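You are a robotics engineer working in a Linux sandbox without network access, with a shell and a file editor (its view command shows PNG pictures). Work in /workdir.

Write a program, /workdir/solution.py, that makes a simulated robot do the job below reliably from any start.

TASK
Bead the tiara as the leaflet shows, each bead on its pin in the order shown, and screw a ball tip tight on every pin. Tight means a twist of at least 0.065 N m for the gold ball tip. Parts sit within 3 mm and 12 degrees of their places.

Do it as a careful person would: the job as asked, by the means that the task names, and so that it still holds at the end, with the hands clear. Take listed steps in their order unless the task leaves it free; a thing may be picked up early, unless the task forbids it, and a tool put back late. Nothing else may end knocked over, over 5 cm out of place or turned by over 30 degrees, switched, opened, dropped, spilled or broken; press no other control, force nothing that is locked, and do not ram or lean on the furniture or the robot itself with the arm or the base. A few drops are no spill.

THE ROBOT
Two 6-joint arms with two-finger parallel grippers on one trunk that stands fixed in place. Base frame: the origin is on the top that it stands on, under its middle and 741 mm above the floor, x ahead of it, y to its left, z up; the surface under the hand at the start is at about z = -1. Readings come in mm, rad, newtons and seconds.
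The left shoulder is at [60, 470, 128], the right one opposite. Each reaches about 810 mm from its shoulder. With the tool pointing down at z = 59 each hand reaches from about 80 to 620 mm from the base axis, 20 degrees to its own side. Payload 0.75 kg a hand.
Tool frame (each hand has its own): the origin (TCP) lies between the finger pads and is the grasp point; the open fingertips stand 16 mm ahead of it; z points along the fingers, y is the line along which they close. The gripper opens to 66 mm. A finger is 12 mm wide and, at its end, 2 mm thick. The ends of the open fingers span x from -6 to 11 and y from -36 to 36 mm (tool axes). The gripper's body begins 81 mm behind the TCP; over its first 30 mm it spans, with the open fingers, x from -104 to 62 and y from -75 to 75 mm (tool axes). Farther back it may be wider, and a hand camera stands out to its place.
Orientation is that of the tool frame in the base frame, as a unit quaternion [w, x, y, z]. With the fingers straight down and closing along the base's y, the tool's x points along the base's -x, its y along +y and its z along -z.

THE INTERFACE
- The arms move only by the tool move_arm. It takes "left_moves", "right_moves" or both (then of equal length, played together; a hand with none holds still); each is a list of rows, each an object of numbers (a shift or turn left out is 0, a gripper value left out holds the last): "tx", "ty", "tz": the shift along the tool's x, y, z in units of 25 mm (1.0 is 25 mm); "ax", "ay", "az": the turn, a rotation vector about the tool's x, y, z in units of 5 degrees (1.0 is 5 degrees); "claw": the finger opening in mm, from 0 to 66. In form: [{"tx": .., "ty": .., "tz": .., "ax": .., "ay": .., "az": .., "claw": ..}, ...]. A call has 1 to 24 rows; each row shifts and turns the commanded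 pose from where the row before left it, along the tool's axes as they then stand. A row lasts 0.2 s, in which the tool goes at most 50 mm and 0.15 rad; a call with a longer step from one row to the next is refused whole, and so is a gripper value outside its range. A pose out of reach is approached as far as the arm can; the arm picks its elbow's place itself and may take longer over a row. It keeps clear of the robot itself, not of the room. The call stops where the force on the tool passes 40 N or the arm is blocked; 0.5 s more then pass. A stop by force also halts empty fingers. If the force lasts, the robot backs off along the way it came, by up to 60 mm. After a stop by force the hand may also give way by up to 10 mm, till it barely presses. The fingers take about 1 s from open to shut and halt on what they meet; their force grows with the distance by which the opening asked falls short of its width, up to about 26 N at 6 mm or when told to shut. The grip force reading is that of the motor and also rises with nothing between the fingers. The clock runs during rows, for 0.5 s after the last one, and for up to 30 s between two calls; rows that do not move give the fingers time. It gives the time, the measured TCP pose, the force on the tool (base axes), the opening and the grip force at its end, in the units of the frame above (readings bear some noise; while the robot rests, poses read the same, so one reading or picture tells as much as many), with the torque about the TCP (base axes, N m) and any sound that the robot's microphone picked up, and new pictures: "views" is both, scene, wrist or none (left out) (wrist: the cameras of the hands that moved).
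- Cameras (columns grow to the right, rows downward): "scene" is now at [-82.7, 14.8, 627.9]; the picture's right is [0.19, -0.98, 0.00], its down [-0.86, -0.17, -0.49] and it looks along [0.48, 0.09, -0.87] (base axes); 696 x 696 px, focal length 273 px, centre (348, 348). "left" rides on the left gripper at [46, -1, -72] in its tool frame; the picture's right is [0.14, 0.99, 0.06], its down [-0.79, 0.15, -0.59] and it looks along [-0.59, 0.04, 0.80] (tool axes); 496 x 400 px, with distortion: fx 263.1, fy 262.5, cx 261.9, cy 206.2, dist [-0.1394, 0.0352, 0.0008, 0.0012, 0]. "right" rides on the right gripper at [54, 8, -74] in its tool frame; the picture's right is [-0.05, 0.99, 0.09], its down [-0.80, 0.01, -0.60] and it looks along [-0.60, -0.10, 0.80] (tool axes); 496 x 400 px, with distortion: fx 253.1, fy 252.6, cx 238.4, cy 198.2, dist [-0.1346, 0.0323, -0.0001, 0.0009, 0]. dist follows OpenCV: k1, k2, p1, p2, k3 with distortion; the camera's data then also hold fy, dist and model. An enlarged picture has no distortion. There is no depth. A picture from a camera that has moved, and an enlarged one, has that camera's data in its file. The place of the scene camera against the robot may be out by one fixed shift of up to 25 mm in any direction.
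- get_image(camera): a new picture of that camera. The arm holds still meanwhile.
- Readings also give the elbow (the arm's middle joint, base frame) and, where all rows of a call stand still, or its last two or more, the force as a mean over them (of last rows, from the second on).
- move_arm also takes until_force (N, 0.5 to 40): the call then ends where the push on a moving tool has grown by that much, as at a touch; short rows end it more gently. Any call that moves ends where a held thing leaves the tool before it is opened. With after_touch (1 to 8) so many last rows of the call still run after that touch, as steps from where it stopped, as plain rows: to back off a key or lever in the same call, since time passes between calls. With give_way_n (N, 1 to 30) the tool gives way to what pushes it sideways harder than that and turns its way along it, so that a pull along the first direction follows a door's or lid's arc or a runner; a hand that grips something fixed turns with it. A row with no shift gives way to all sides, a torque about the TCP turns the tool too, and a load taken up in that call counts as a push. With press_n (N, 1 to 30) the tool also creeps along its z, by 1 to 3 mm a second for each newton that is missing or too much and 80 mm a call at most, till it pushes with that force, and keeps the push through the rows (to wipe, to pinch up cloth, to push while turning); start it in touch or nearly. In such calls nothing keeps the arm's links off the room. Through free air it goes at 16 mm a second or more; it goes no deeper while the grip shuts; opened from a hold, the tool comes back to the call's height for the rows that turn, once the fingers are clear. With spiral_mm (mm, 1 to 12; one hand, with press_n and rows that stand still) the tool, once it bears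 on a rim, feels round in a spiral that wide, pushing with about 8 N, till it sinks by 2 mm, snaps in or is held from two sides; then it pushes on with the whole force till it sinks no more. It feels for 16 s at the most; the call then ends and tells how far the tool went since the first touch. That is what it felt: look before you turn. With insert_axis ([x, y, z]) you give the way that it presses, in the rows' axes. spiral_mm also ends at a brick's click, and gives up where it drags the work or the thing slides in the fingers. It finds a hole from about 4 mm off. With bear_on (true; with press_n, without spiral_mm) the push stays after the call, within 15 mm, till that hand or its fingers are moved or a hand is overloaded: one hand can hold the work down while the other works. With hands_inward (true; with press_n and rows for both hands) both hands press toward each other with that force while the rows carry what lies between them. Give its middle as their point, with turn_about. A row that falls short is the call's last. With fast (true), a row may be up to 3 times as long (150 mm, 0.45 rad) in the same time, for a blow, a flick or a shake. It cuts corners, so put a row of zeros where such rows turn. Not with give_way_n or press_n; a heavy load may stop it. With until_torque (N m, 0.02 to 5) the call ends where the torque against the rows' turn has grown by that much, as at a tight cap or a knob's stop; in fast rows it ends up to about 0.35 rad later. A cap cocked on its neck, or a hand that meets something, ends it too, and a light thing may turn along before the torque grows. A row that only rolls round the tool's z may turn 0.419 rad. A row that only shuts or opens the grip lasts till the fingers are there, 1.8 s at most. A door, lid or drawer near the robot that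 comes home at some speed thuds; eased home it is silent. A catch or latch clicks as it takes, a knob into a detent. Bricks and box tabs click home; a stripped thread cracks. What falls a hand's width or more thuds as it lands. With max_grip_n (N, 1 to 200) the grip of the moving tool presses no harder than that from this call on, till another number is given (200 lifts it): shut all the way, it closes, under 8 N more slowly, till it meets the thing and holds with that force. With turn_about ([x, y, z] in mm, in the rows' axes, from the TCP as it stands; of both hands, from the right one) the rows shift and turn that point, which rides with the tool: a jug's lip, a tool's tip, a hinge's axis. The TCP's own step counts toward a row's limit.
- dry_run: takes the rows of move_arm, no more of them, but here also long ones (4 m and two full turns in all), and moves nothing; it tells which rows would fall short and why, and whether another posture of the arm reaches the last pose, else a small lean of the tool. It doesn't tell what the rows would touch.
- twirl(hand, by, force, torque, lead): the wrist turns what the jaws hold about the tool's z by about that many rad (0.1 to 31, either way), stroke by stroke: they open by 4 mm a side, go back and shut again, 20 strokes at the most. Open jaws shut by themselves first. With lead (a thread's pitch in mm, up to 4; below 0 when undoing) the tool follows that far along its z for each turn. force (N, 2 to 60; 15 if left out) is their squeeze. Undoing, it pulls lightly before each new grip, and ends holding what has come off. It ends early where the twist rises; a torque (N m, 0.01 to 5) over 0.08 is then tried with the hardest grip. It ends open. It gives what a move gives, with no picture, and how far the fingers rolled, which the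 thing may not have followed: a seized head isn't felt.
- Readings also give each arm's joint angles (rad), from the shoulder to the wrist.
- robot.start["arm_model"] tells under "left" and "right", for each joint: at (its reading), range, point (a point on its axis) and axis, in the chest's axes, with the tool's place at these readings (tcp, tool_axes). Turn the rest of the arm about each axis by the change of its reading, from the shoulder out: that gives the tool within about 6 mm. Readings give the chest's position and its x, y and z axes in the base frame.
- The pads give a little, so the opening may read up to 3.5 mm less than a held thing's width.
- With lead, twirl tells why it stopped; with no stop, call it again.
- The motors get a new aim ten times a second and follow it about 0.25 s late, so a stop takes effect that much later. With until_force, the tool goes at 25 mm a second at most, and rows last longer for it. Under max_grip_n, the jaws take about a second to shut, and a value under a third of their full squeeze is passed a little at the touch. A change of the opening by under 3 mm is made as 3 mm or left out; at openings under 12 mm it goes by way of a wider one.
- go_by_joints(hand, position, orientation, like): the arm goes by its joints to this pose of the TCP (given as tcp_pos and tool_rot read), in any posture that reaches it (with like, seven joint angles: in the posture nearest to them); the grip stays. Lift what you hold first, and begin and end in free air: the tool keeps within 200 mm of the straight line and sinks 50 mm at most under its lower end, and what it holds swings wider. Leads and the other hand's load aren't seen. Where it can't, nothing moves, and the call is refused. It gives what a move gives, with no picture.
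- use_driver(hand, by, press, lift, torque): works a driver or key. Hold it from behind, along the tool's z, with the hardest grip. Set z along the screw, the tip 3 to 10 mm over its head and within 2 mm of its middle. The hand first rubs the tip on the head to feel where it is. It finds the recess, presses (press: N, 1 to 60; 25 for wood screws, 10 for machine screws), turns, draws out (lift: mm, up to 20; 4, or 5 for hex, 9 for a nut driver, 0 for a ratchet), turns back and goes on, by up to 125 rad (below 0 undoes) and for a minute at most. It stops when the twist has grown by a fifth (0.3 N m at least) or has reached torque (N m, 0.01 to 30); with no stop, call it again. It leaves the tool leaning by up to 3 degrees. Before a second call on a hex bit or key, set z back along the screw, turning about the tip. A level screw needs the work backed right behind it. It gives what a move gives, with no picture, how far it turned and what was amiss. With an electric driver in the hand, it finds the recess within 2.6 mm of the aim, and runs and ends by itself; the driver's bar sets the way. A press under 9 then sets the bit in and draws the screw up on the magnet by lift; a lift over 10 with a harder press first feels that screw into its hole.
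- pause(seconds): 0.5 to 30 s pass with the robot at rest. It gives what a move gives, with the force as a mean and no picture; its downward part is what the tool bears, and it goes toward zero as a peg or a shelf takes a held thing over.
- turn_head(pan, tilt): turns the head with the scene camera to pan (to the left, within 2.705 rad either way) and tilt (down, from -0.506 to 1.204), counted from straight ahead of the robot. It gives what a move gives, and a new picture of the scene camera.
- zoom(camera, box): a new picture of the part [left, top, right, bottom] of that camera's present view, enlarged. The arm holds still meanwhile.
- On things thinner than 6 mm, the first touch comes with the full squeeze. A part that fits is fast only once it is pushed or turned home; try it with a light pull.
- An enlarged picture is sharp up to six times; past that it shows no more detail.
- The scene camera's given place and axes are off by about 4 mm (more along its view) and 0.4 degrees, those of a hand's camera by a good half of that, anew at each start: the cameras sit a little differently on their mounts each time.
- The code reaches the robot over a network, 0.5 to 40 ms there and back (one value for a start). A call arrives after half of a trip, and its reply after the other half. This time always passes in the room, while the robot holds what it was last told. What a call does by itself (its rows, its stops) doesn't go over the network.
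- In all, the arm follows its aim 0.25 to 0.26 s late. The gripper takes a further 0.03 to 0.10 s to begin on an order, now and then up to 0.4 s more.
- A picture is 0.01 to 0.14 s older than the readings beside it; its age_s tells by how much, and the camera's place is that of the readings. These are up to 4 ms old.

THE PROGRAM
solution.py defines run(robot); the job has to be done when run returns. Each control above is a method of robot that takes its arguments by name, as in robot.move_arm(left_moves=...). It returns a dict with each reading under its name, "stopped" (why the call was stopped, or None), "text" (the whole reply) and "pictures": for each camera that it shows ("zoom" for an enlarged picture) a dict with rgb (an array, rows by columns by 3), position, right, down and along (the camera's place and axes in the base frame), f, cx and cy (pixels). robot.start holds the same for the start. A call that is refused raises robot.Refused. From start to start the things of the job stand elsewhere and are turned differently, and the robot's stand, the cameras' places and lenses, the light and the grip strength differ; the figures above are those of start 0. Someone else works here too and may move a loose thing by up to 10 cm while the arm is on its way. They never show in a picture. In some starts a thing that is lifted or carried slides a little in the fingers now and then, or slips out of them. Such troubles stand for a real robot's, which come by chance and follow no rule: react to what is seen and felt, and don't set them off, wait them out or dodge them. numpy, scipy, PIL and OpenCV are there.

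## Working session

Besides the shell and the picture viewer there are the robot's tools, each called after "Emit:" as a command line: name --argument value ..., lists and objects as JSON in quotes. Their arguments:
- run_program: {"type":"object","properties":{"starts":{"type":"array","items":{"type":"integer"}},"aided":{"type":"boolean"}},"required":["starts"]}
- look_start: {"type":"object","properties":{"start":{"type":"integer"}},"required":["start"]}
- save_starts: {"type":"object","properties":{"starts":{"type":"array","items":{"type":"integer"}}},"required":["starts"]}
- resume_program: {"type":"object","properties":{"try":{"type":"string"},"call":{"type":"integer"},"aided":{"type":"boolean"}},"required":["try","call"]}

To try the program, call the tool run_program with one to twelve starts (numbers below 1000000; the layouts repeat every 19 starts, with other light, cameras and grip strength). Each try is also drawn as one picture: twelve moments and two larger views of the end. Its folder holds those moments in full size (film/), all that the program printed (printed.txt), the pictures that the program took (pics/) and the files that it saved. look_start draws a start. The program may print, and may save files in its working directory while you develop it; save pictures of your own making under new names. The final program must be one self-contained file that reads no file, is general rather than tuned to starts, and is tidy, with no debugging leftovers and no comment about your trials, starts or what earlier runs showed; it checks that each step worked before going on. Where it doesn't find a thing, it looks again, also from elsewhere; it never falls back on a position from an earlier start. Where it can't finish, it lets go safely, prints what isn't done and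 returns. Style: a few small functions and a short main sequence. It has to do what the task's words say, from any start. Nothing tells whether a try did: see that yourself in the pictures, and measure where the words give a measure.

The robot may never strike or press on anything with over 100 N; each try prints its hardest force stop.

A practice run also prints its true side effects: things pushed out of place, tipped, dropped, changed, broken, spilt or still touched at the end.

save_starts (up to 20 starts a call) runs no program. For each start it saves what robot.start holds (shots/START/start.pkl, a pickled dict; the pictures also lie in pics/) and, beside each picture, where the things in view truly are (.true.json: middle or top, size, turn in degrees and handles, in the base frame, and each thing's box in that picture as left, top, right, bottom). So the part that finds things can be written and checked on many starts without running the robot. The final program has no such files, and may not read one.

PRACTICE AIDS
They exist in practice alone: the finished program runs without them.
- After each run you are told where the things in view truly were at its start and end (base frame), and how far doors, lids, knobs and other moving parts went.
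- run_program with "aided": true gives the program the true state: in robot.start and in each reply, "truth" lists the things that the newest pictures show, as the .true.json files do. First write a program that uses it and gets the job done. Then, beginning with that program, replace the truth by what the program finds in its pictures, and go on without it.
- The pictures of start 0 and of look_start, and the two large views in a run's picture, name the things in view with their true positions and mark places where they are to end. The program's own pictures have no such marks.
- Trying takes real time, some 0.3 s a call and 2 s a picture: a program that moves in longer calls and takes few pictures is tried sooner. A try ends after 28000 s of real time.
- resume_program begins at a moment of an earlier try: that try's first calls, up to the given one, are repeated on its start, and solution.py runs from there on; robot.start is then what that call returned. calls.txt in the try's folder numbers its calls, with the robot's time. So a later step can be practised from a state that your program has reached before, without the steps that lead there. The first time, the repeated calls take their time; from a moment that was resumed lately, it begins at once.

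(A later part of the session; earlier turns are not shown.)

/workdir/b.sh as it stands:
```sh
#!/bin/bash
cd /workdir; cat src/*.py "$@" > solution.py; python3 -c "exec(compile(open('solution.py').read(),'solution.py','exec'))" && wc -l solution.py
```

Emit:
run_program --starts '[1910,1911,1912,1913,1914,1915,1916,1917,1918,1919,1945,1924]'

```text
start 1910: the program ran to its end; ended at 1232 s after 810 calls; force stops 0; side effects: none; picture: runs/052_start1910/film.png
truly, at the start (base frame, mm): large purple bead middle [412.0, -115.0, 10.0], turned 171.0 degrees; white bead middle [83.0, 73.0, -3.0], turned -150.0 degrees; red bead middle [323.0, -276.0, -2.0], turned -173.0 degrees; long blue bead middle [251.0, 100.0, 7.0], turned -5.0 degrees; red bead middle [280.0, -247.0, 8.0], turned 80.0 degrees; white bead middle [391.0, 121.0, 7.0], turned 101.0 degrees; red bead middle [418.0, -212.0, 8.0], turned -111.0 degrees; white bead middle [187.0, -25.0, 7.0], turned 130.0 degrees; long blue bead middle [353.0, -133.0, 7.0], turned 160.0 degrees; long blue bead middle [381.0, 213.0, 7.0], turned -41.0 degrees; gold ball tip middle [246.0, 293.0, -2.0], turned -33.0 degrees; gold ball tip middle [411.0, -67.0, 8.0], turned 84.0 degrees; gold ball tip middle [311.0, 305.0, -2.0], turned 78.0 degrees; yellow bead middle [304.0, -221.0, 7.0], turned -84.0 degrees; tiara band middle [304.0, 4.0, 44.0], turned -84.0 degrees; tiara bead board middle [296.0, 4.0, 2.0], turned -84.0 degrees
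truly, at the end (base frame, mm): large purple bead middle [248.0, 3.0, 28.0], turned -167.0 degrees; white bead middle [258.0, 40.0, 40.0], turned -139.0 degrees; long blue bead middle [248.0, 3.0, 74.0], turned -12.0 degrees; red bead middle [248.0, 3.0, 57.0], turned 132.0 degrees; white bead middle [248.0, 3.0, 43.0], turned 75.0 degrees; red bead middle [258.0, 40.0, 27.0], turned 108.0 degrees; long blue bead middle [291.0, -56.0, 28.0], turned -98.0 degrees; long blue bead middle [287.0, 65.0, 28.0], turned -74.0 degrees; gold ball tip middle [258.0, 39.0, 54.0], turned -11.0 degrees; gold ball tip middle [261.0, -33.0, 54.0], turned -83.0 degrees; gold ball tip middle [248.0, 3.0, 90.0], turned -170.0 degrees; gold ball tip middle [286.0, 64.0, 44.0], turned -121.0 degrees; green bead middle [198.0, 219.0, 8.0], turned -85.0 degrees; yellow bead middle [298.0, -222.0, 7.0], turned -85.0 degrees; tiara band middle [297.0, 5.0, 44.0], turned -88.0 degrees; tiara bead board middle [290.0, 3.0, 2.0], turned -85.0 degrees
blue bead for the centre pin: the blue bead does not go onto the centre pin
The tiara is finished.

start 1911: the program ran to its end; ended at 1415 s after 921 calls; force stops 0; side effects: none; picture: runs/052_start1911/film.png
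truly, at the start (base frame, mm): large purple bead middle [195.0, 159.0, 17.0], turned -164.0 degrees; white bead middle [98.0, 52.0, 3.0], turned 34.0 degrees; red bead middle [110.0, 123.0, 5.0], turned 111.0 degrees; long blue bead middle [157.0, 66.0, 14.0], turned -68.0 degrees; red bead middle [94.0, -146.0, 4.0], turned -42.0 degrees; white bead middle [340.0, 95.0, 14.0], turned 150.0 degrees; red bead middle [209.0, -292.0, 4.0], turned 167.0 degrees; white bead middle [223.0, 207.0, 14.0], turned -167.0 degrees; long blue bead middle [117.0, -96.0, 3.0], turned -50.0 degrees; long blue bead middle [100.0, 140.0, 3.0], turned -172.0 degrees; gold ball tip middle [288.0, 188.0, 15.0], turned -59.0 degrees; gold ball tip middle [207.0, -221.0, 15.0], turned 100.0 degrees; gold ball tip middle [155.0, -76.0, 15.0], turned 48.0 degrees; gold ball tip middle [109.0, -235.0, 4.0], turned -75.0 degrees; gold ball tip middle [160.0, 150.0, 15.0], turned 158.0 degrees; yellow bead middle [251.0, -222.0, 14.0], turned -88.0 degrees
truly, at the end (base frame, mm): large purple bead middle [214.0, 10.0, 35.0], turned 63.0 degrees; white bead middle [225.0, -28.0, 48.0], turned -39.0 degrees; long blue bead middle [214.0, 10.0, 82.0], turned 81.0 degrees; red bead middle [214.0, 10.0, 65.0], turned -48.0 degrees; white bead middle [214.0, 10.0, 51.0], turned 180.0 degrees; red bead middle [225.0, -28.0, 34.0], turned -171.0 degrees; white bead middle [226.0, 46.0, 48.0], turned 147.0 degrees; gold ball tip middle [226.0, 47.0, 62.0], turned 17.0 degrees; gold ball tip middle [226.0, -27.0, 62.0], turned 51.0 degrees; gold ball tip middle [215.0, 10.0, 99.0], turned 34.0 degrees; gold ball tip middle [256.0, -52.0, 52.0], turned -105.0 degrees; gold ball tip middle [256.0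, 72.0, 52.0], turned 77.0 degrees; green bead middle [175.0, 237.0, 15.0], turned -88.0 degrees; yellow bead middle [250.0, -221.0, 14.0], turned -88.0 degrees; tiara band middle [265.0, 10.0, 52.0], turned -90.0 degrees; tiara bead board middle [257.0, 9.0, 8.0], turned -88.0 degrees
The tiara is finished.

start 1912: the program ran to its end; ended at 1988 s after 1368 calls; force stops 0; side effects: none; picture: runs/052_start1912/film.png
truly, at the start (base frame, mm): large purple bead middle [219.0, -119.0, 12.0], turned 79.0 degrees; white bead middle [348.0, -97.0, 9.0], turned 161.0 degrees; red bead middle [363.0, -11.0, 10.0], turned -112.0 degrees; long blue bead middle [195.0, -141.0, 9.0], turned -115.0 degrees; red bead middle [270.0, 293.0, 10.0], turned -169.0 degrees; white bead middle [201.0, 106.0, 9.0], turned 138.0 degrees; red bead middle [386.0, 205.0, 10.0], turned -98.0 degrees; white bead middle [177.0, 4.0, 9.0], turned 108.0 degrees; long blue bead middle [34.0, -120.0, -1.0], turned -156.0 degrees; long blue bead middle [363.0, 277.0, 9.0], turned 7.0 degrees; gold ball tip middle [363.0, 143.0, 10.0], turned 52.0 degrees; gold ball tip middle [129.0, -74.0, -1.0], turned -114.0 degrees; gold ball tip middle [122.0, 209.0, 0.0], turned 99.0 degrees; gold ball tip middle [138.0, 40.0, 0.0], turned -20.0 degrees; gold ball tip middle [395.0, 168.0, 0.0], turned -38.0 degrees; tiara band middle [285.0, 45.0, 46.0], turned -89.0 degrees
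truly, at the end (base frame, mm): large purple bead middle [243.0, 30.0, 29.0], turned 165.0 degrees; white bead middle [257.0, -4.0, 42.0], turned -129.0 degrees; red bead middle [258.0, -4.0, 28.0], turned -135.0 degrees; red bead middle [252.0, 67.0, 28.0], turned -168.0 degrees; white bead middle [244.0, 30.0, 44.0], turned 141.0 degrees; red bead middle [243.0, 31.0, 58.0], turned -47.0 degrees; white bead middle [252.0, 67.0, 42.0], turned 105.0 degrees; long blue bead middle [244.0, 31.0, 74.0], turned -59.0 degrees; long blue bead middle [279.0, 93.0, 29.0], turned 112.0 degrees; gold ball tip middle [279.0, 92.0, 46.0], turned 161.0 degrees; gold ball tip middle [257.0, -4.0, 55.0], turned 9.0 degrees; gold ball tip middle [244.0, 30.0, 90.0], turned 118.0 degrees; gold ball tip middle [288.0, -26.0, 46.0], turned 60.0 degrees; gold ball tip middle [252.0, 67.0, 55.0], turned -30.0 degrees; green bead middle [208.0, 253.0, 10.0], turned -89.0 degrees; yellow bead middle [276.0, -186.0, 9.0], turned -88.0 degrees
ball tip for the right inner pin: the ball tip of the right inner pin does not get tight
ball tip for the right outer pin: the right arm was stopped in row 3 (right hand): the held thing left the tool; the commanded pose is now the measured one
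ball tip for the left outer pin: the left arm was stopped in row 16 (left hand): the held thing left the tool; the commanded pose is now the measured one
ball tip for the centre pin: the left arm was stopped in row 8 (left hand): the held thing left the tool; the commanded pose is now the measured one
ball tip for the centre pin: the left arm was stopped in row 7 (left hand): the held thing left the tool; the commanded pose is now the measured one
ball tip for the centre pin: the left arm was stopped in row 7 (left hand): the held thing left the tool; the commanded pose is now the measured one
ball tip for the centre pin: the left arm was stopped in row 5 (left hand): the held thing left the tool; the commanded pose is now the measured one
ball tip for the centre pin: the left arm was stopped in row 5 (left hand): the held thing left the tool; the commanded pose is now the measured one
ball tip for the centre pin: the left arm was stopped in row 6 (left hand): the held thing left the tool; the commanded pose is now the measured one
ball tip for the centre pin: the left arm was stopped in row 6 (left hand): the held thing left the tool; the commanded pose is now the measured one
ball tip for the centre pin: the left arm was stopped in row 8 (left hand): the held thing left the tool; the commanded pose is now the measured one
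Stopped: it was tried too often
Not done: ball tip on the centre pin

start 1913: the program ran to its end; ended at 1539 s after 937 calls; force stops 0; side effects: none; picture: runs/052_start1913/film.png
truly, at the start (base frame, mm): large purple bead middle [159.0, 233.0, 12.0], turned 23.0 degrees; white bead middle [67.0, 196.0, 9.0], turned 158.0 degrees; red bead middle [124.0, 181.0, 11.0], turned -102.0 degrees; long blue bead middle [129.0, 29.0, 10.0], turned 52.0 degrees; red bead middle [96.0, 61.0, 11.0], turned -36.0 degrees; white bead middle [269.0, -179.0, 9.0], turned -100.0 degrees; red bead middle [239.0, -123.0, 11.0], turned 21.0 degrees; white bead middle [247.0, 204.0, 9.0], turned 177.0 degrees; long blue bead middle [47.0, 240.0, -1.0], turned -134.0 degrees; long blue bead middle [219.0, 403.0, -2.0], turned 46.0 degrees; gold ball tip middle [336.0, 366.0, -1.0], turned -90.0 degrees; gold ball tip middle [307.0, -67.0, 10.0], turned 147.0 degrees; gold ball tip middle [45.0, 289.0, -1.0], turned -103.0 degrees; gold ball tip middle [116.0, -167.0, 10.0], turned 138.0 degrees; green bead middle [103.0, 321.0, 11.0], turned -87.0 degrees; tiara leaflet middle [432.0, 77.0, 124.0], turned -88.0 degrees
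truly, at the end (base frame, mm): large purple bead middle [154.0, 80.0, 31.0], turned 4.0 degrees; white bead middle [154.0, 80.0, 47.0], turned 169.0 degrees; red bead middle [166.0, 118.0, 30.0], turned 171.0 degrees; red bead middle [153.0, 80.0, 62.0], turned -116.0 degrees; white bead middle [166.0, 118.0, 44.0], turned 114.0 degrees; long blue bead middle [153.0, 80.0, 79.0], turned -27.0 degrees; long blue bead middle [197.0, 143.0, 31.0], turned 151.0 degrees; gold ball tip middle [197.0, 143.0, 48.0], turned 32.0 degrees; gold ball tip middle [195.0, 17.0, 48.0], turned 4.0 degrees; gold ball tip middle [154.0, 80.0, 96.0], turned -132.0 degrees; gold ball tip middle [164.0, 42.0, 58.0], turned 9.0 degrees; gold ball tip middle [166.0, 118.0, 58.0], turned -101.0 degrees; green bead middle [113.0, 309.0, 11.0], turned -87.0 degrees; yellow bead middle [193.0, -157.0, 9.0], turned -87.0 degrees; tiara band middle [205.0, 80.0, 48.0], turned -91.0 degrees; tiara bead board middle [198.0, 78.0, 4.0], turned -88.0 degrees
ball tip for the right outer pin: the right arm was stopped in row 11 (right hand): the held thing left the tool; the commanded pose is now the measured one
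ball tip for the left outer pin: the left arm was stopped in row 11 (left hand): the held thing left the tool; the commanded pose is now the measured one
ball tip for the left outer pin: the left arm was stopped in row 8 (left hand): the held thing left the tool; the commanded pose is now the measured one
ball tip for the left outer pin: the left arm was stopped in row 9 (left hand): the held thing left the tool; the commanded pose is now the measured one
The tiara is finished.

start 1914: the program ran to its end; ended at 1253 s after 742 calls; force stops 0; side effects: none; picture: runs/052_start1914/film.png
truly, at the start (base frame, mm): large purple bead middle [207.0, -60.0, 12.0], turned -32.0 degrees; white bead middle [146.0, 61.0, -3.0], turned 140.0 degrees; red bead middle [151.0, -217.0, -1.0], turned 160.0 degrees; long blue bead middle [304.0, 46.0, 9.0], turned -90.0 degrees; red bead middle [309.0, -185.0, 10.0], turned 8.0 degrees; white bead middle [148.0, -170.0, -3.0], turned -5.0 degrees; red bead middle [258.0, -252.0, 10.0], turned -79.0 degrees; white bead middle [233.0, -357.0, 9.0], turned -96.0 degrees; long blue bead middle [259.0, 18.0, 9.0], turned -117.0 degrees; long blue bead middle [166.0, -49.0, 9.0], turned 121.0 degrees; gold ball tip middle [262.0, -208.0, 10.0], turned -180.0 degrees; gold ball tip middle [127.0, -255.0, -2.0], turned 158.0 degrees; gold ball tip middle [426.0, 168.0, -3.0], turned 86.0 degrees; gold ball tip middle [399.0, 82.0, 10.0], turned 112.0 degrees; gold ball tip middle [186.0, 200.0, 10.0], turned -5.0 degrees; yellow bead middle [280.0, -316.0, 9.0], turned -89.0 degrees
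truly, at the end (base frame, mm): large purple bead middle [243.0, -63.0, 32.0], turned 57.0 degrees; red bead middle [243.0, -63.0, 64.0], turned 65.0 degrees; long blue bead middle [291.0, 2.0, 32.0], turned 73.0 degrees; red bead middle [257.0, -23.0, 30.0], turned -24.0 degrees; white bead middle [243.0, -63.0, 49.0], turned 95.0 degrees; red bead middle [255.0, -104.0, 30.0], turned 42.0 degrees; white bead middle [256.0, -104.0, 46.0], turned -66.0 degrees; long blue bead middle [243.0, -63.0, 82.0], turned 17.0 degrees; long blue bead middle [286.0, -131.0, 32.0], turned 41.0 degrees; gold ball tip middle [255.0, -104.0, 61.0], turned -20.0 degrees; gold ball tip middle [287.0, -131.0, 50.0], turned 4.0 degrees; gold ball tip middle [290.0, 2.0, 50.0], turned 68.0 degrees; gold ball tip middle [244.0, -63.0, 101.0], turned 73.0 degrees; gold ball tip middle [257.0, -23.0, 61.0], turned 54.0 degrees; yellow bead middle [280.0, -315.0, 9.0], turned -89.0 degrees; green bead middle [204.0, 180.0, 10.0], turned -89.0 degrees
The tiara is finished.

start 1915: the program ran to its end; ended at 1218 s after 730 calls; force stops 0; side effects: none; picture: runs/052_start1915/film.png
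truly, at the start (base frame, mm): large purple bead middle [300.0, 117.0, 12.0], turned -117.0 degrees; white bead middle [379.0, -61.0, 9.0], turned -101.0 degrees; red bead middle [221.0, -8.0, 11.0], turned -170.0 degrees; long blue bead middle [152.0, 102.0, -2.0], turned -140.0 degrees; red bead middle [179.0, -196.0, -1.0], turned 73.0 degrees; white bead middle [173.0, -118.0, -2.0], turned 65.0 degrees; red bead middle [198.0, 176.0, 11.0], turned 128.0 degrees; white bead middle [413.0, 143.0, 9.0], turned 153.0 degrees; long blue bead middle [146.0, 132.0, -2.0], turned 16.0 degrees; long blue bead middle [231.0, 89.0, 10.0], turned 13.0 degrees; gold ball tip middle [398.0, -130.0, 10.0], turned 7.0 degrees; gold ball tip middle [180.0, -51.0, -1.0], turned 32.0 degrees; gold ball tip middle [420.0, 97.0, 10.0], turned 176.0 degrees; gold ball tip middle [291.0, -261.0, 10.0], turned -122.0 degrees; gold ball tip middle [402.0, -174.0, 10.0], turned 87.0 degrees; tiara band middle [320.0, 20.0, 50.0], turned -86.0 degrees
truly, at the end (base frame, mm): large purple bead middle [264.0, 20.0, 32.0], turned -124.0 degrees; white bead middle [264.0, 20.0, 48.0], turned -123.0 degrees; red bead middle [264.0, 20.0, 63.0], turned -104.0 degrees; long blue bead middle [264.0, 20.0, 81.0], turned 173.0 degrees; red bead middle [277.0, -19.0, 30.0], turned -173.0 degrees; white bead middle [277.0, -18.0, 45.0], turned 25.0 degrees; red bead middle [276.0, 59.0, 30.0], turned 111.0 degrees; white bead middle [276.0, 60.0, 45.0], turned 121.0 degrees; long blue bead middle [308.0, 86.0, 32.0], turned 51.0 degrees; long blue bead middle [309.0, -44.0, 32.0], turned -113.0 degrees; gold ball tip middle [309.0, -44.0, 49.0], turned -132.0 degrees; gold ball tip middle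 [308.0, 85.0, 49.0], turned -149.0 degrees; gold ball tip middle [276.0, 59.0, 60.0], turned -169.0 degrees; gold ball tip middle [265.0, 20.0, 99.0], turned 164.0 degrees; gold ball tip middle [277.0, -19.0, 60.0], turned -80.0 degrees; green bead middle [218.0, 256.0, 11.0], turned -86.0 degrees
The tiara is finished.

start 1916: the program ran to its end; ended at 1119 s after 709 calls; force stops 0; side effects: none; picture: runs/052_start1916/film.png
truly, at the start (base frame, mm): large purple bead middle [144.0, 102.0, 7.0], turned -9.0 degrees; white bead middle [375.0, -273.0, 15.0], turned 119.0 degrees; red bead middle [383.0, 121.0, 16.0], turned -57.0 degrees; long blue bead middle [400.0, 215.0, 15.0], turned -175.0 degrees; red bead middle [205.0, -283.0, 16.0], turned -116.0 degrees; white bead middle [412.0, 165.0, 15.0], turned 161.0 degrees; red bead middle [152.0, -157.0, 6.0], turned 51.0 degrees; white bead middle [389.0, -183.0, 15.0], turned 85.0 degrees; long blue bead middle [404.0, -93.0, 15.0], turned -177.0 degrees; long blue bead middle [206.0, -116.0, 15.0], turned 106.0 degrees; gold ball tip middle [270.0, 207.0, 16.0], turned -50.0 degrees; gold ball tip middle [316.0, -252.0, 16.0], turned 104.0 degrees; tiara band middle [305.0, -33.0, 53.0], turned -90.0 degrees; tiara bead board middle [297.0, -33.0, 10.0], turned -90.0 degrees; green bead middle [224.0, 194.0, 16.0], turned -90.0 degrees; tiara leaflet middle [564.0, -48.0, 131.0], turned -91.0 degrees
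truly, at the end (base frame, mm): large purple bead middle [255.0, -31.0, 36.0], turned -103.0 degrees; white bead middle [264.0, -69.0, 49.0], turned -144.0 degrees; red bead middle [268.0, 5.0, 35.0], turned -121.0 degrees; long blue bead middle [299.0, 28.0, 36.0], turned -20.0 degrees; red bead middle [264.0, -68.0, 35.0], turned -41.0 degrees; white bead middle [268.0, 5.0, 49.0], turned 112.0 degrees; red bead middle [255.0, -31.0, 66.0], turned 139.0 degrees; white bead middle [255.0, -31.0, 52.0], turned 126.0 degrees; long blue bead middle [255.0, -31.0, 82.0], turned 171.0 degrees; gold ball tip middle [254.0, -31.0, 99.0], turned 23.0 degrees; gold ball tip middle [267.0, 6.0, 62.0], turned 78.0 degrees; gold ball tip middle [264.0, -68.0, 62.0], turned 55.0 degrees; green bead middle [224.0, 194.0, 16.0], turned -90.0 degrees; yellow bead middle [282.0, -260.0, 15.0], turned -90.0 degrees; tiara band middle [304.0, -33.0, 53.0], turned -93.0 degrees; tiara bead board middle [296.0, -33.0, 10.0], turned -90.0 degrees
The tiara is finished.

start 1917: the program ran to its end; ended at 1286 s after 783 calls; force stops 0; side effects: none; picture: runs/052_start1917/film.png
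truly, at the start (base frame, mm): large purple bead middle [237.0, -307.0, 18.0], turned 19.0 degrees; white bead middle [212.0, 197.0, 14.0], turned -161.0 degrees; red bead middle [285.0, 76.0, 16.0], turned 153.0 degrees; long blue bead middle [405.0, -101.0, 15.0], turned -168.0 degrees; red bead middle [395.0, 240.0, 16.0], turned -55.0 degrees; white bead middle [197.0, -88.0, 14.0], turned 36.0 degrees; red bead middle [378.0, 81.0, 16.0], turned 176.0 degrees; white bead middle [451.0, 209.0, 14.0], turned -172.0 degrees; long blue bead middle [240.0, -38.0, 15.0], turned -141.0 degrees; long blue bead middle [368.0, 196.0, 15.0], turned 122.0 degrees; gold ball tip middle [188.0, 50.0, 16.0], turned -121.0 degrees; gold ball tip middle [352.0, 127.0, 16.0], turned 23.0 degrees; gold ball tip middle [314.0, 245.0, 16.0], turned 93.0 degrees; gold ball tip middle [245.0, -114.0, 16.0], turned -5.0 degrees; gold ball tip middle [283.0, 267.0, 16.0], turned 81.0 degrees; green bead middle [249.0, 228.0, 16.0], turned -95.0 degrees
truly, at the end (base frame, mm): large purple bead middle [261.0, -21.0, 38.0], turned 55.0 degrees; white bead middle [261.0, -21.0, 55.0], turned -109.0 degrees; red bead middle [267.0, -65.0, 36.0], turned 141.0 degrees; long blue bead middle [296.0, -96.0, 38.0], turned 15.0 degrees; red bead middle [279.0, 17.0, 36.0], turned 135.0 degrees; white bead middle [268.0, -64.0, 52.0], turned 133.0 degrees; red bead middle [261.0, -21.0, 71.0], turned 138.0 degrees; white bead middle [279.0, 16.0, 52.0], turned 141.0 degrees; long blue bead middle [261.0, -21.0, 90.0], turned 43.0 degrees; long blue bead middle [316.0, 39.0, 38.0], turned -25.0 degrees; gold ball tip middle [297.0, -96.0, 57.0], turned -4.0 degrees; gold ball tip middle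 [261.0, -22.0, 108.0], turned -164.0 degrees; gold ball tip middle [316.0, 39.0, 57.0], turned -30.0 degrees; gold ball tip middle [267.0, -64.0, 67.0], turned 131.0 degrees; gold ball tip middle [279.0, 17.0, 67.0], turned 84.0 degrees; yellow bead middle [271.0, -283.0, 14.0], turned -95.0 degrees
The tiara is finished.

start 1918: the program ran to its end; ended at 1332 s after 852 calls; force stops 0; side effects: none; picture: runs/052_start1918/film.png
truly, at the start (base frame, mm): large purple bead middle [313.0, -108.0, 12.0], turned -162.0 degrees; white bead middle [319.0, 8.0, 9.0], turned 166.0 degrees; red bead middle [60.0, -157.0, 0.0], turned -146.0 degrees; long blue bead middle [245.0, 276.0, 9.0], turned -131.0 degrees; red bead middle [106.0, 225.0, 10.0], turned 41.0 degrees; white bead middle [313.0, -24.0, 9.0], turned 17.0 degrees; red bead middle [183.0, 198.0, 10.0], turned -149.0 degrees; white bead middle [76.0, 129.0, -2.0], turned -45.0 degrees; long blue bead middle [148.0, 244.0, 9.0], turned -47.0 degrees; long blue bead middle [172.0, 376.0, -1.0], turned -180.0 degrees; gold ball tip middle [58.0, 88.0, -1.0], turned 88.0 degrees; gold ball tip middle [84.0, -85.0, 0.0], turned 129.0 degrees; gold ball tip middle [247.0, -92.0, 10.0], turned -123.0 degrees; gold ball tip middle [228.0, -49.0, 10.0], turned 29.0 degrees; gold ball tip middle [220.0, -206.0, 10.0], turned -172.0 degrees; tiara band middle [221.0, 54.0, 47.0], turned -89.0 degrees
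truly, at the end (base frame, mm): large purple bead middle [167.0, 63.0, 30.0], turned -109.0 degrees; red bead middle [177.0, 26.0, 29.0], turned -115.0 degrees; long blue bead middle [167.0, 63.0, 76.0], turned -3.0 degrees; white bead middle [177.0, 26.0, 42.0], turned 16.0 degrees; red bead middle [167.0, 63.0, 59.0], turned -161.0 degrees; white bead middle [167.0, 63.0, 45.0], turned 65.0 degrees; gold ball tip middle [180.0, 99.0, 56.0], turned -119.0 degrees; gold ball tip middle [167.0, 63.0, 92.0], turned 109.0 degrees; gold ball tip middle [206.0, 1.0, 46.0], turned 160.0 degrees; gold ball tip middle [210.0, 122.0, 46.0], turned -67.0 degrees; gold ball tip middle [177.0, 26.0, 56.0], turned -6.0 degrees; green bead middle [134.0, 283.0, 10.0], turned -89.0 degrees; yellow bead middle [200.0, -166.0, 9.0], turned -89.0 degrees; tiara band middle [217.0, 61.0, 47.0], turned -92.0 degrees; tiara bead board middle [209.0, 60.0, 4.0], turned -89.0 degrees
The tiara is finished.

start 1919: the program ran to its end; ended at 1427 s after 885 calls; force stops 0; side effects: none; picture: runs/052_start1919/film.png
truly, at the start (base frame, mm): large purple bead middle [419.0, -142.0, 20.0], turned -102.0 degrees; white bead middle [57.0, 62.0, 6.0], turned 97.0 degrees; red bead middle [259.0, -202.0, 18.0], turned -107.0 degrees; long blue bead middle [401.0, 284.0, 17.0], turned -77.0 degrees; red bead middle [230.0, 42.0, 18.0], turned -126.0 degrees; white bead middle [327.0, 133.0, 17.0], turned -171.0 degrees; red bead middle [298.0, -212.0, 18.0], turned -147.0 degrees; white bead middle [205.0, 304.0, 17.0], turned -139.0 degrees; long blue bead middle [207.0, -105.0, 5.0], turned -49.0 degrees; long blue bead middle [182.0, 106.0, 6.0],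 turned -7.0 degrees; gold ball tip middle [304.0, -175.0, 18.0], turned -179.0 degrees; gold ball tip middle [466.0, -72.0, 18.0], turned 76.0 degrees; gold ball tip middle [417.0, -26.0, 18.0], turned -106.0 degrees; gold ball tip middle [463.0, -128.0, 18.0], turned 53.0 degrees; gold ball tip middle [432.0, 249.0, 18.0], turned -116.0 degrees; yellow bead middle [341.0, -196.0, 17.0], turned -84.0 degrees
truly, at the end (base frame, mm): large purple bead middle [285.0, 50.0, 39.0], turned 180.0 degrees; white bead middle [285.0, 50.0, 55.0], turned 139.0 degrees; red bead middle [285.0, 50.0, 70.0], turned -174.0 degrees; long blue bead middle [325.0, 116.0, 39.0], turned 62.0 degrees; red bead middle [295.0, 89.0, 37.0], turned -85.0 degrees; white bead middle [299.0, 12.0, 52.0], turned -40.0 degrees; red bead middle [299.0, 12.0, 37.0], turned -16.0 degrees; white bead middle [296.0, 89.0, 52.0], turned 173.0 degrees; long blue bead middle [331.0, -12.0, 39.0], turned 45.0 degrees; long blue bead middle [285.0, 50.0, 87.0], turned -119.0 degrees; gold ball tip middle [299.0, 12.0, 66.0], turned 59.0 degrees; gold ball tip middle [285.0, 50.0, 105.0], turned -33.0 degrees; gold ball tip middle [325.0, 116.0, 56.0], turned 65.0 degrees; gold ball tip middle [331.0, -12.0, 56.0], turned 55.0 degrees; gold ball tip middle [295.0, 89.0, 66.0], turned 52.0 degrees; green bead middle [230.0, 279.0, 18.0], turned -84.0 degrees
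purple bead for the centre pin: the purple bead is held badly for the centre pin
ball tip for the left inner pin: the ball tip is not where it was seen
The tiara is finished.

start 1945: the program ran to its end; ended at 1247 s after 777 calls; force stops 0; side effects: none; picture: runs/052_start1945/film.png
truly, at the start (base frame, mm): large purple bead middle [182.0, 174.0, 10.0], turned -50.0 degrees; white bead middle [304.0, 219.0, 7.0], turned 25.0 degrees; red bead middle [86.0, 156.0, -2.0], turned 174.0 degrees; long blue bead middle [123.0, -19.0, 7.0], turned -68.0 degrees; red bead middle [305.0, -222.0, 8.0], turned 36.0 degrees; white bead middle [16.0, 97.0, -3.0], turned 42.0 degrees; red bead middle [81.0, -124.0, -2.0], turned -100.0 degrees; white bead middle [321.0, 272.0, 7.0], turned 10.0 degrees; long blue bead middle [335.0, 134.0, -3.0], turned 68.0 degrees; long blue bead middle [285.0, 245.0, 7.0], turned -31.0 degrees; gold ball tip middle [322.0, -90.0, 8.0], turned -22.0 degrees; gold ball tip middle [169.0, -262.0, -2.0], turned -89.0 degrees; gold ball tip middle [181.0, -74.0, 8.0], turned 30.0 degrees; gold ball tip middle [254.0, -243.0, -2.0], turned 115.0 degrees; gold ball tip middle [288.0, 178.0, 8.0], turned 75.0 degrees; tiara leaflet middle [465.0, 18.0, 123.0], turned -86.0 degrees
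truly, at the end (base frame, mm): large purple bead middle [172.0, 34.0, 27.0], turned -57.0 degrees; white bead middle [172.0, 34.0, 42.0], turned -103.0 degrees; red bead middle [184.0, 69.0, 26.0], turned -117.0 degrees; long blue bead middle [210.0, -26.0, 27.0], turned 93.0 degrees; red bead middle [181.0, -2.0, 26.0], turned 89.0 degrees; white bead middle [181.0, -1.0, 39.0], turned -127.0 degrees; red bead middle [172.0, 35.0, 56.0], turned 164.0 degrees; white bead middle [184.0, 69.0, 39.0], turned -23.0 degrees; long blue bead middle [172.0, 35.0, 72.0], turned -114.0 degrees; long blue bead middle [214.0, 91.0, 27.0], turned -127.0 degrees; gold ball tip middle [209.0, -26.0, 43.0], turned -39.0 degrees; gold ball tip middle [182.0, -2.0, 53.0], turned 132.0 degrees; gold ball tip middle [214.0, 91.0, 43.0], turned 26.0 degrees; gold ball tip middle [172.0, 34.0, 88.0], turned 40.0 degrees; gold ball tip middle [184.0, 69.0, 53.0], turned -161.0 degrees; green bead middle [139.0, 249.0, 8.0], turned -89.0 degrees
The tiara is finished.

start 1924: the program ran to its end; ended at 1179 s after 749 calls; force stops 0; side effects: none; picture: runs/052_start1924/film.png
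truly, at the start (base frame, mm): large purple bead middle [352.0, -242.0, 16.0], turned -153.0 degrees; white bead middle [170.0, 36.0, 1.0], turned -155.0 degrees; red bead middle [281.0, -195.0, 15.0], turned -60.0 degrees; long blue bead middle [211.0, -92.0, 13.0], turned 152.0 degrees; red bead middle [326.0, 313.0, 15.0], turned -124.0 degrees; white bead middle [203.0, -18.0, 13.0], turned 77.0 degrees; red bead middle [142.0, 145.0, 3.0], turned 24.0 degrees; white bead middle [371.0, 298.0, 13.0], turned 49.0 degrees; long blue bead middle [341.0, -82.0, 13.0], turned -126.0 degrees; long blue bead middle [375.0, 241.0, 13.0], turned 135.0 degrees; gold ball tip middle [237.0, 211.0, 14.0], turned -129.0 degrees; gold ball tip middle [425.0, -216.0, 14.0], turned -105.0 degrees; gold ball tip middle [188.0, -54.0, 2.0], turned -78.0 degrees; gold ball tip middle [181.0, 141.0, 14.0], turned -27.0 degrees; gold ball tip middle [267.0, -62.0, 14.0], turned 150.0 degrees; yellow bead middle [332.0, -205.0, 13.0], turned -83.0 degrees
truly, at the end (base frame, mm): large purple bead middle [272.0, 45.0, 36.0], turned 26.0 degrees; white bead middle [272.0, 45.0, 54.0], turned -66.0 degrees; red bead middle [288.0, 5.0, 35.0], turned -12.0 degrees; long blue bead middle [271.0, 45.0, 88.0], turned -69.0 degrees; red bead middle [281.0, 86.0, 35.0], turned 177.0 degrees; red bead middle [271.0, 45.0, 69.0], turned -58.0 degrees; white bead middle [281.0, 86.0, 50.0], turned -31.0 degrees; long blue bead middle [323.0, -19.0, 36.0], turned -71.0 degrees; long blue bead middle [312.0, 116.0, 36.0], turned 89.0 degrees; gold ball tip middle [281.0, 87.0, 66.0], turned -101.0 degrees; gold ball tip middle [288.0, 5.0, 66.0], turned 123.0 degrees; gold ball tip middle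 [272.0, 45.0, 106.0], turned -150.0 degrees; gold ball tip middle [312.0, 116.0, 55.0], turned -158.0 degrees; gold ball tip middle [323.0, -19.0, 55.0], turned 18.0 degrees; green bead middle [207.0, 288.0, 15.0], turned -83.0 degrees; yellow bead middle [332.0, -205.0, 13.0], turned -83.0 degrees
ball tip for the centre pin: the ball tip is held badly for the centre pin
The tiara is finished.
```

```bash
cd /workdir && diff solution.py old/final2.py && ./b.sh dbg.py log.py && tail -5 runs/052_start1912/calls.txt; cat ty.py | head -30
```

```text
1646 solution.py
1364 1977.9 s move_arm
1365 1981.7 s move_arm
1366 1982.8 s move_arm
1367 1984.2 s move_arm
1368 1987.7 s move_arm
# true turn of each tip from engagement: after first stop / at the end
import glob,re,sys,pickle,numpy as np
for d in sorted(glob.glob('/workdir/runs/'+sys.argv[1]+'*')):
    V={int(f.split('/')[-1][1:4]):f for f in glob.glob(d+'/v???_[lr]*.pkl')}; P={n:pickle.load(open(f,'rb')) for n,f in V.items() if n>60}
    def yaw(n,pt):
        T=P[n]['truth'] or []; t=[t for t in T if t['name'].endswith('tip') and np.linalg.norm(np.subtract(t['centre'],pt))<14]; b=[t for t in T if t['name'].endswith('band')]
        return t[0]['yaw']-b[0]['yaw'] if t and b else None
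    tips=[]
    for l in open(d+'/log.txt'):
        if 'STEP ball' in l: tips.append([])
        m=re.search(r'v(\d+) .*stroke (-?\d+)/(\d+) (STOP)?',l)
        if m: tips[-1].append((int(m[1]),int(m[2]),bool(m[4])))
        if 'start False' in l: tips[-1]=[]
    out=[]
    for t in tips:
        if len(t)<3: continue
        pt=P[t[-1][0]]['point']; y0=yaw(t[0][0]+1,pt); k=[i for i,s in enumerate(t) if s[2]][0]; hand=sum(s[1] for s in t[1:k+1])
        ys=[yaw(t[k+1][0],pt)]+[y for y in (yaw(n,pt) for n in sorted(P) if n>t[-1][0]) if y is not None][:1]
        out.append('/'.join('?' if y is None or y0 is None else f"{t[0][1]+hand+((y0-y-hand+180)%360-180):.0f}" for y in ys))
    print(d[-7:],' | '.join(out))
```

Emit:
run_program --starts '[1912,1913]' --aided true

```text
start 1912: the program ran to its end; ended at 1716 s after 1189 calls; force stops 0; side effects: none; picture: runs/053_start1912/film.png
truly, at the start (base frame, mm): large purple bead middle [219.0, -119.0, 12.0], turned 79.0 degrees; white bead middle [348.0, -97.0, 9.0], turned 161.0 degrees; red bead middle [363.0, -11.0, 10.0], turned -112.0 degrees; long blue bead middle [195.0, -141.0, 9.0], turned -115.0 degrees; red bead middle [270.0, 293.0, 10.0], turned -169.0 degrees; white bead middle [201.0, 106.0, 9.0], turned 138.0 degrees; red bead middle [386.0, 205.0, 10.0], turned -98.0 degrees; white bead middle [177.0, 4.0, 9.0], turned 108.0 degrees; long blue bead middle [34.0, -120.0, -1.0], turned -156.0 degrees; long blue bead middle [363.0, 277.0, 9.0], turned 7.0 degrees; gold ball tip middle [363.0, 143.0, 10.0], turned 52.0 degrees; gold ball tip middle [129.0, -74.0, -1.0], turned -114.0 degrees; gold ball tip middle [122.0, 209.0, 0.0], turned 99.0 degrees; gold ball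 tip middle [138.0, 40.0, 0.0], turned -20.0 degrees; gold ball tip middle [395.0, 168.0, 0.0], turned -38.0 degrees; tiara band middle [285.0, 45.0, 46.0], turned -89.0 degrees
truly, at the end (base frame, mm): large purple bead middle [244.0, 60.0, 29.0], turned 106.0 degrees; white bead middle [254.0, 24.0, 42.0], turned -137.0 degrees; red bead middle [254.0, 24.0, 28.0], turned -153.0 degrees; long blue bead middle [283.0, 0.0, 29.0], turned -21.0 degrees; red bead middle [257.0, 96.0, 28.0], turned -176.0 degrees; white bead middle [244.0, 60.0, 44.0], turned 70.0 degrees; red bead middle [244.0, 60.0, 58.0], turned -125.0 degrees; white bead middle [257.0, 95.0, 42.0], turned 99.0 degrees; long blue bead middle [244.0, 60.0, 74.0], turned -173.0 degrees; long blue bead middle [287.0, 118.0, 29.0], turned 103.0 degrees; gold ball tip middle [286.0, 118.0, 46.0], turned 51.0 degrees; gold ball tip middle [255.0, 24.0, 55.0], turned -156.0 degrees; gold ball tip middle [257.0, 96.0, 55.0], turned 9.0 degrees; gold ball tip middle [283.0, 0.0, 46.0], turned -1.0 degrees; gold ball tip middle [245.0, 60.0, 90.0], turned 84.0 degrees; green bead middle [209.0, 276.0, 10.0], turned -88.0 degrees
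[518] ball tip for the left inner pin: the ball tip of the left inner pin does not get tight
[806] ball tip for the right outer pin: the left arm was stopped in row 7 (left hand): the held thing left the tool; the commanded pose is now the measured one
[830] ball tip for the right outer pin: the right arm was stopped in row 7 (right hand): the held thing left the tool; the commanded pose is now the measured one
[851] ball tip for the right outer pin: the right arm was stopped in row 8 (right hand): the held thing left the tool; the commanded pose is now the measured one
[890] ball tip for the right outer pin: the right arm was stopped in row 8 (right hand): the held thing left the tool; the commanded pose is now the measured one
[1086] ball tip for the centre pin: the left arm was stopped in row 7 (left hand): the held thing left the tool; the commanded pose is now the measured one
[1106] ball tip for the centre pin: the left arm was stopped in row 8 (left hand): the held thing left the tool; the commanded pose is now the measured one
[1131] ball tip for the centre pin: the left arm was stopped in row 5 (left hand): the held thing left the tool; the commanded pose is now the measured one
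[1157] ball tip for the centre pin: the left arm was stopped in row 16 (left hand): the held thing left the tool; the commanded pose is now the measured one
[1189] The tiara is finished.

start 1913: the program crashed; ended at 1900 s after 778 calls; force stops 0; side effects: none; picture: runs/053_start1913/film.png
truly, at the start (base frame, mm): large purple bead middle [159.0, 233.0, 12.0], turned 23.0 degrees; white bead middle [67.0, 196.0, 9.0], turned 158.0 degrees; red bead middle [124.0, 181.0, 11.0], turned -102.0 degrees; long blue bead middle [129.0, 29.0, 10.0], turned 52.0 degrees; red bead middle [96.0, 61.0, 11.0], turned -36.0 degrees; white bead middle [269.0, -179.0, 9.0], turned -100.0 degrees; red bead middle [239.0, -123.0, 11.0], turned 21.0 degrees; white bead middle [247.0, 204.0, 9.0], turned 177.0 degrees; long blue bead middle [47.0, 240.0, -1.0], turned -134.0 degrees; long blue bead middle [219.0, 403.0, -2.0], turned 46.0 degrees; gold ball tip middle [336.0, 366.0, -1.0], turned -90.0 degrees; gold ball tip middle [307.0, -67.0, 10.0], turned 147.0 degrees; gold ball tip middle [45.0, 289.0, -1.0], turned -103.0 degrees; gold ball tip middle [116.0, -167.0, 10.0], turned 138.0 degrees; green bead middle [103.0, 321.0, 11.0], turned -87.0 degrees; tiara leaflet middle [432.0, 77.0, 124.0], turned -88.0 degrees
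truly, at the end (base frame, mm): large purple bead middle [146.0, 88.0, 31.0], turned 8.0 degrees; long blue bead middle [192.0, 28.0, 31.0], turned -143.0 degrees; red bead middle [146.0, 88.0, 62.0], turned -125.0 degrees; white bead middle [160.0, 51.0, 44.0], turned -24.0 degrees; white bead middle [156.0, 127.0, 44.0], turned 115.0 degrees; long blue bead middle [-35.0, 56.0, -1.0], turned -77.0 degrees; long blue bead middle [185.0, 153.0, 31.0], turned 152.0 degrees; gold ball tip middle [336.0, 366.0, -1.0], turned -90.0 degrees; gold ball tip middle [307.0, -67.0, 10.0], turned 147.0 degrees; gold ball tip middle [45.0, 289.0, -1.0], turned -103.0 degrees; gold ball tip middle [116.0, -167.0, 10.0], turned 138.0 degrees; gold ball tip middle [153.0, 381.0, -1.0], turned -31.0 degrees; green bead middle [103.0, 321.0, 11.0], turned -87.0 degrees; tiara band middle [198.0, 91.0, 48.0], turned -87.0 degrees; tiara bead board middle [189.0, 90.0, 4.0], turned -87.0 degrees; tiara leaflet middle [432.0, 77.0, 124.0], turned -88.0 degrees
[408] blue bead for the centre pin: the blue bead is not seen on the centre pin
[532] blue bead for the centre pin: no blue bead is found
[655] blue bead for the centre pin: no blue bead is found
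[778] blue bead for the centre pin: no blue bead is found
same setback thrice
```

```bash
cd /workdir && cp old/final2.py solution.py; awk '/STEP ball tip left inner/,0' runs/053_start1912/log.txt | grep -E "STEP|stroke|!!|tight" | sed -E 's/^\[([0-9]+) v([0-9]+) [0-9]+s\] +/\1 /; s/stroke //; s/drift \[[^]]*\]//; s/F \[[^]]*\]//; s/the commanded.*//; s/ball tip for the//; s/ +/ /g' | cut -c1-60 | paste -sd'|' | sed 's/|[0-9]* STEP/\nSTEP/g'
```

```text
328 STEP ball tip left inner|346 60/60 w 11.6 T 0.01|359 60/60 w 11.9 T -0.04|367 60/60 w 12.2 T 0.04|374 59/60 w 11.9 T 0.04|381 59/60 w 11.9 T 0.01|388 59/60 w 12.2 T 0.02|393 59/60 w 11.9 T 0.05|398 59/60 w 11.9 T 0.02|404 59/60 w 12.2 T 0.01|411 60/60 w 12.2 T -0.03|418 60/60 w 11.9 T 0.0|424 59/60 w 11.9 T 0.01|429 59/60 w 12.2 T 0.06|434 59/60 w 12.2 T 0.0|439 59/60 w 11.9 T 0.04|444 59/60 w 11.9 T 0.05|449 59/60 w 12.2 T 0.02|454 59/60 w 11.9 T 0.01|459 59/60 w 11.9 T -0.01|464 59/60 w 12.2 T 0.06|470 59/60 w 11.9 T 0.03|477 59/60 w 12.2 T 0.01|482 59/60 w 12.2 T 0.01|488 35/60 STOP w 11.9 T -0.06|493 59/60 w 12.2 T 0.06|500 32/60 STOP w 11.9 T 0.02|505 59/60 w 12.2 T 0.02|511 59/60 w 12.2 T 0.04|516 59/60 w 12.2 T 0.06|518 !! left inner pin: the ball tip of the left inner pin do|535 40/75 STOP w 12.2 T 0.02|540 74/75 w 11.9 T 0.06|546 39/75 STOP w 12.2 T 0.01|554 45/75 STOP w 12.2 T -0.08|555 22/23 w 11.9 T 0.01|557 tight true[3.9 2.7 1.8] tilt 0 yaw 9.0
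STEP ball tip right inner|601 59/60 w 11.2 T 0.0|614 59/60 w 12.2 T 0.02|619 60/60 w 12.2 T 0.04|624 59/60 w 11.9 T -0.01|629 59/60 w 12.2 T 0.02|635 59/60 w 12.2 T 0.06|643 60/60 w 11.9 T 0.01|649 59/60 w 12.2 T 0.02|654 60/60 w 12.2 T 0.07|659 59/60 w 11.9 T 0.02|664 59/60 w 12.2 T 0.03|669 60/60 w 12.2 T -0.02|676 59/60 w 11.9 T 0.02|681 59/60 w 11.9 T 0.01|686 59/60 w 12.2 T 0.02|692 59/60 w 11.9 T 0.03|700 59/60 w 11.9 T 0.04|705 59/60 w 12.2 T 0.06|711 60/60 w 11.9 T 0.01|717 59/60 w 12.2 T 0.08|724 59/60 w 12.2 T 0.08|729 4/60 STOP w 11.9 T -0.02|734 7/60 STOP w 11.9 T -0.05|735 22/23 w 12.2 T 0.06|737 tight true[4.4 2.2 1.8] tilt 0 yaw -157.0
STEP ball tip right outer|757 74/74 w 11.9 T 0.02|770 270/270 w 11.9 T 0.0|777 269/270 w 11.9 T 0.0|783 269/270 w 11.9 T -0.01|790 269/270 w 11.9 T -0.04|798 165/270 STOP w 12.2 T -0.04|806 !! right outer pin: the left arm was stopped in row 7 (l|824 21/270 STOP w 11.6 T -0.04|830 !! right outer pin: the right arm was stopped in row 7 (|851 !! right outer pin: the right arm was stopped in row 8 (|874 3/270 STOP w 11.9 T -0.03|882 51/270 STOP w 11.2 T -0.02|890 !! right outer pin: the right arm was stopped in row 8 (|910 32/270 STOP w 11.9 T -0.01|915 74/270 STOP w 11.9 T -0.03|923 36/270 STOP w 12.2 T -0.03|924 22/23 w 12.2 T 0.07|926 tight true[3.5 3. 2.5] tilt 0 yaw -2.0
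STEP ball tip left outer|949 74/74 w 11.9 T 0.04|962 269/270 w 12.2 T -0.01|968 269/270 w 12.2 T 0.03|975 269/270 w 12.2 T 0.03|980 269/270 w 12.2 T -0.01|985 53/270 STOP w 11.9 T -0.05|993 10/270 STOP w 12.2 T -0.03|994 22/23 w 12.2 T 0.06|996 tight true[4.8 3. 2.5] tilt 0 yaw 50.0
STEP ball tip centre|1028 74/74 w 11.9 T 0.0|1038 270/270 w 11.9 T 0.05|1046 269/270 w 11.9 T 0.06|1052 269/270 w 11.9 T 0.07|1058 269/270 w 11.9 T 0.03|1064 269/270 w 12.2 T 0.11|1071 33/270 STOP w 11.9 T -0.04|1076 80/270 STOP w 12.2 T -0.05|1081 122/270 STOP w 11.9 T -0.02|1086 !! centre pin: the left arm was stopped in row 7 (left |1106 !! centre pin: the left arm was stopped in row 8 (left |1124 90/270 STOP w 11.6 T 0.0|1131 !! centre pin: the left arm was stopped in row 5 (left |1149 49/270 STOP w 11.9 T -0.03|1157 !! centre pin: the left arm was stopped in row 16 (left|1178 50/270 STOP w 11.9 T -0.06|1184 6/270 STOP w 12.2 T -0.06|1185 22/23 w 12.2 T 0.05|1187 tight true[4.6 3.5 0.5] tilt 0 yaw 84.0|1189 !! The tiara is finished.
```

```bash
cd /workdir && awk '/STEP blue bead centre/,/!!/' runs/053_start1913/log.txt | cut -c1-170
```

```text
[349 v86 973s] STEP blue bead centre
[351 v87 977s]   learn blue 0.60 [ 42.6 239.6  -1. ] lean 96 az 137 lead 0.32 true[4.4 0.4 0. ] tilt 90 yaw -134.0
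[353 v88 981s]   learn blue 0.75 [ 42.1 240.3   0.5] lean 92 az 136 lead 0.82 true[ 4.9 -0.3 -1.5] tilt 90 yaw -134.0
[353 v88 982s]  plan left tilt 0 phi -93 open 29 stage CROSS
[355 v89 987s]   learn blue 0.78 [ 41.4 240.2   0.3] lean 91 az 136 lead 1.42 true[ 5.6 -0.2 -1.3] tilt 90 yaw -134.0
[357 v89 989s]   down [-2.3 -0.7  0.1] F [-0.5, -1.3, 1.9]
[359 v89 993s]  take True (array([5.6, 0. , 9.6]), 20.7, 21.6)
[362 v90 1005s]   held 1.15 [5.8 0.1 8.7] moved [ 0.2  0.1 -0.9] lean 91 az -29 true[ 7.1  0.3 -3.3] tilt 91 yaw -7.0
[364 v90 1008s]   down [ 0.1 -0.5  0.1] F [-0.6, 0.0, 0.4]
[366 v90 1019s]  set down [209.3  80.8  24.9] lean 91 az -29
[368 v91 1025s]   learn blue 0.92 [211.3  81.7  26. ] lean 92 az 152 lead 0.66 true[ 6.7  0.3 -3. ] tilt 90 yaw 61.0
[370 v92 1029s]   learn blue 0.87 [211.   81.9  25.7] lean 91 az 151 lead 1.05 true[ 7.   0.1 -2.7] tilt 90 yaw 61.0
[370 v92 1030s]  plan right tilt -41 phi 48 open 23 direct 
[373 v93 1041s]   learn blue 0.69 [210.7  81.9  26.2] lean 90 az 151 lead 1.60 true[ 7.3  0.1 -3.2] tilt 90 yaw 61.0
[375 v93 1045s]   down [0.9 1.5 0.1] F [-1.1, -3.7, 2.3]
[377 v93 1053s]  take True (array([ 2.9,  0. , 12.5]), 12.0, 22.2)
[380 v94 1064s]   held 0.88 [ 3.4 -0.1 12.5] moved [ 0.4 -0.1 -0. ] lean 1 az -172 true[ 6.3  1.4 -4.2] tilt 1 yaw -53.0
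[380 v94 1064s]   tiara 0.56 moved [-5.7 -0.5  0. ] 0.0 true[10.1  1.8 -4.1] tilt 0 yaw -87.0
[382 v95 1067s]   held 0.89 [ 3.3 -0.  12.6] moved [-0.   0.   0.1] lean 0 az 119 true[ 5.7  1.3 -3.4] tilt 1 yaw -52.0
[382 v95 1067s]   tiara 0.56 moved [ 0.4  0.6 -0. ] 0.0 true[ 9.7  1.1 -4.1] tilt 0 yaw -87.0
[387 v95 1078s]   enter 0 misses [-0.4 -0.  -1.1] [-0.  0. -1.] [-0.1  1.3  5.6] F [-0.1, -2.3, 5.7]
[387 v95 1078s]   slide False [-0.  0. -1.] [-0.1  1.3  5.6] F [-0.1, -2.3, 5.7]
[390 v96 1085s]   held 0.89 [ 3.3 -0.1 12.6] moved [-0. -0.  0.] lean 0 az -58 true[ 6.   1.8 -3.8] tilt 0 yaw -53.0
[390 v96 1085s]   tiara 0.56 moved [-0.3  0.  -0. ] -0.0 true[10.   1.1 -4.1] tilt 0 yaw -87.0
[395 v96 1096s]   enter 0 misses [-0.8 -0.3 -1.3] [-0.2  1.6  3. ] [-0.8  1.   5.7] F [-0.8, -3.1, 5.6]
[395 v96 1096s]   slide False [-0.2  1.6  3. ] [-0.8  1.   5.7] F [-0.8, -3.1, 5.6]
[398 v97 1103s]   held 0.90 [ 3.3 -0.1 12.6] moved [ 0. -0.  0.] lean 0 az 85 true[ 5.7  1.5 -4. ] tilt 1 yaw -52.0
[398 v97 1103s]   tiara 0.54 moved [-0.  -0.2  0. ] 0.0 true[10.   1.3 -4.1] tilt 0 yaw -87.0
[403 v97 1115s]   enter -1.2 misses [-1.3  0.5 -0.7] [-0.6  0.   0. ] [-1.4  0.5 -2. ] F [0.4, 1.3, 2.4]
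[406 v97 1141s]   slide True [-1.5  0.4  0.1] [-1.3 -0.2 -0.8] F [1.0, -0.5, 1.7]
[408 v98 1145s]   top None 0.10 None
[408 v98 1145s] !! blue bead for the centre pin: the blue bead is not seen on the centre pin
```

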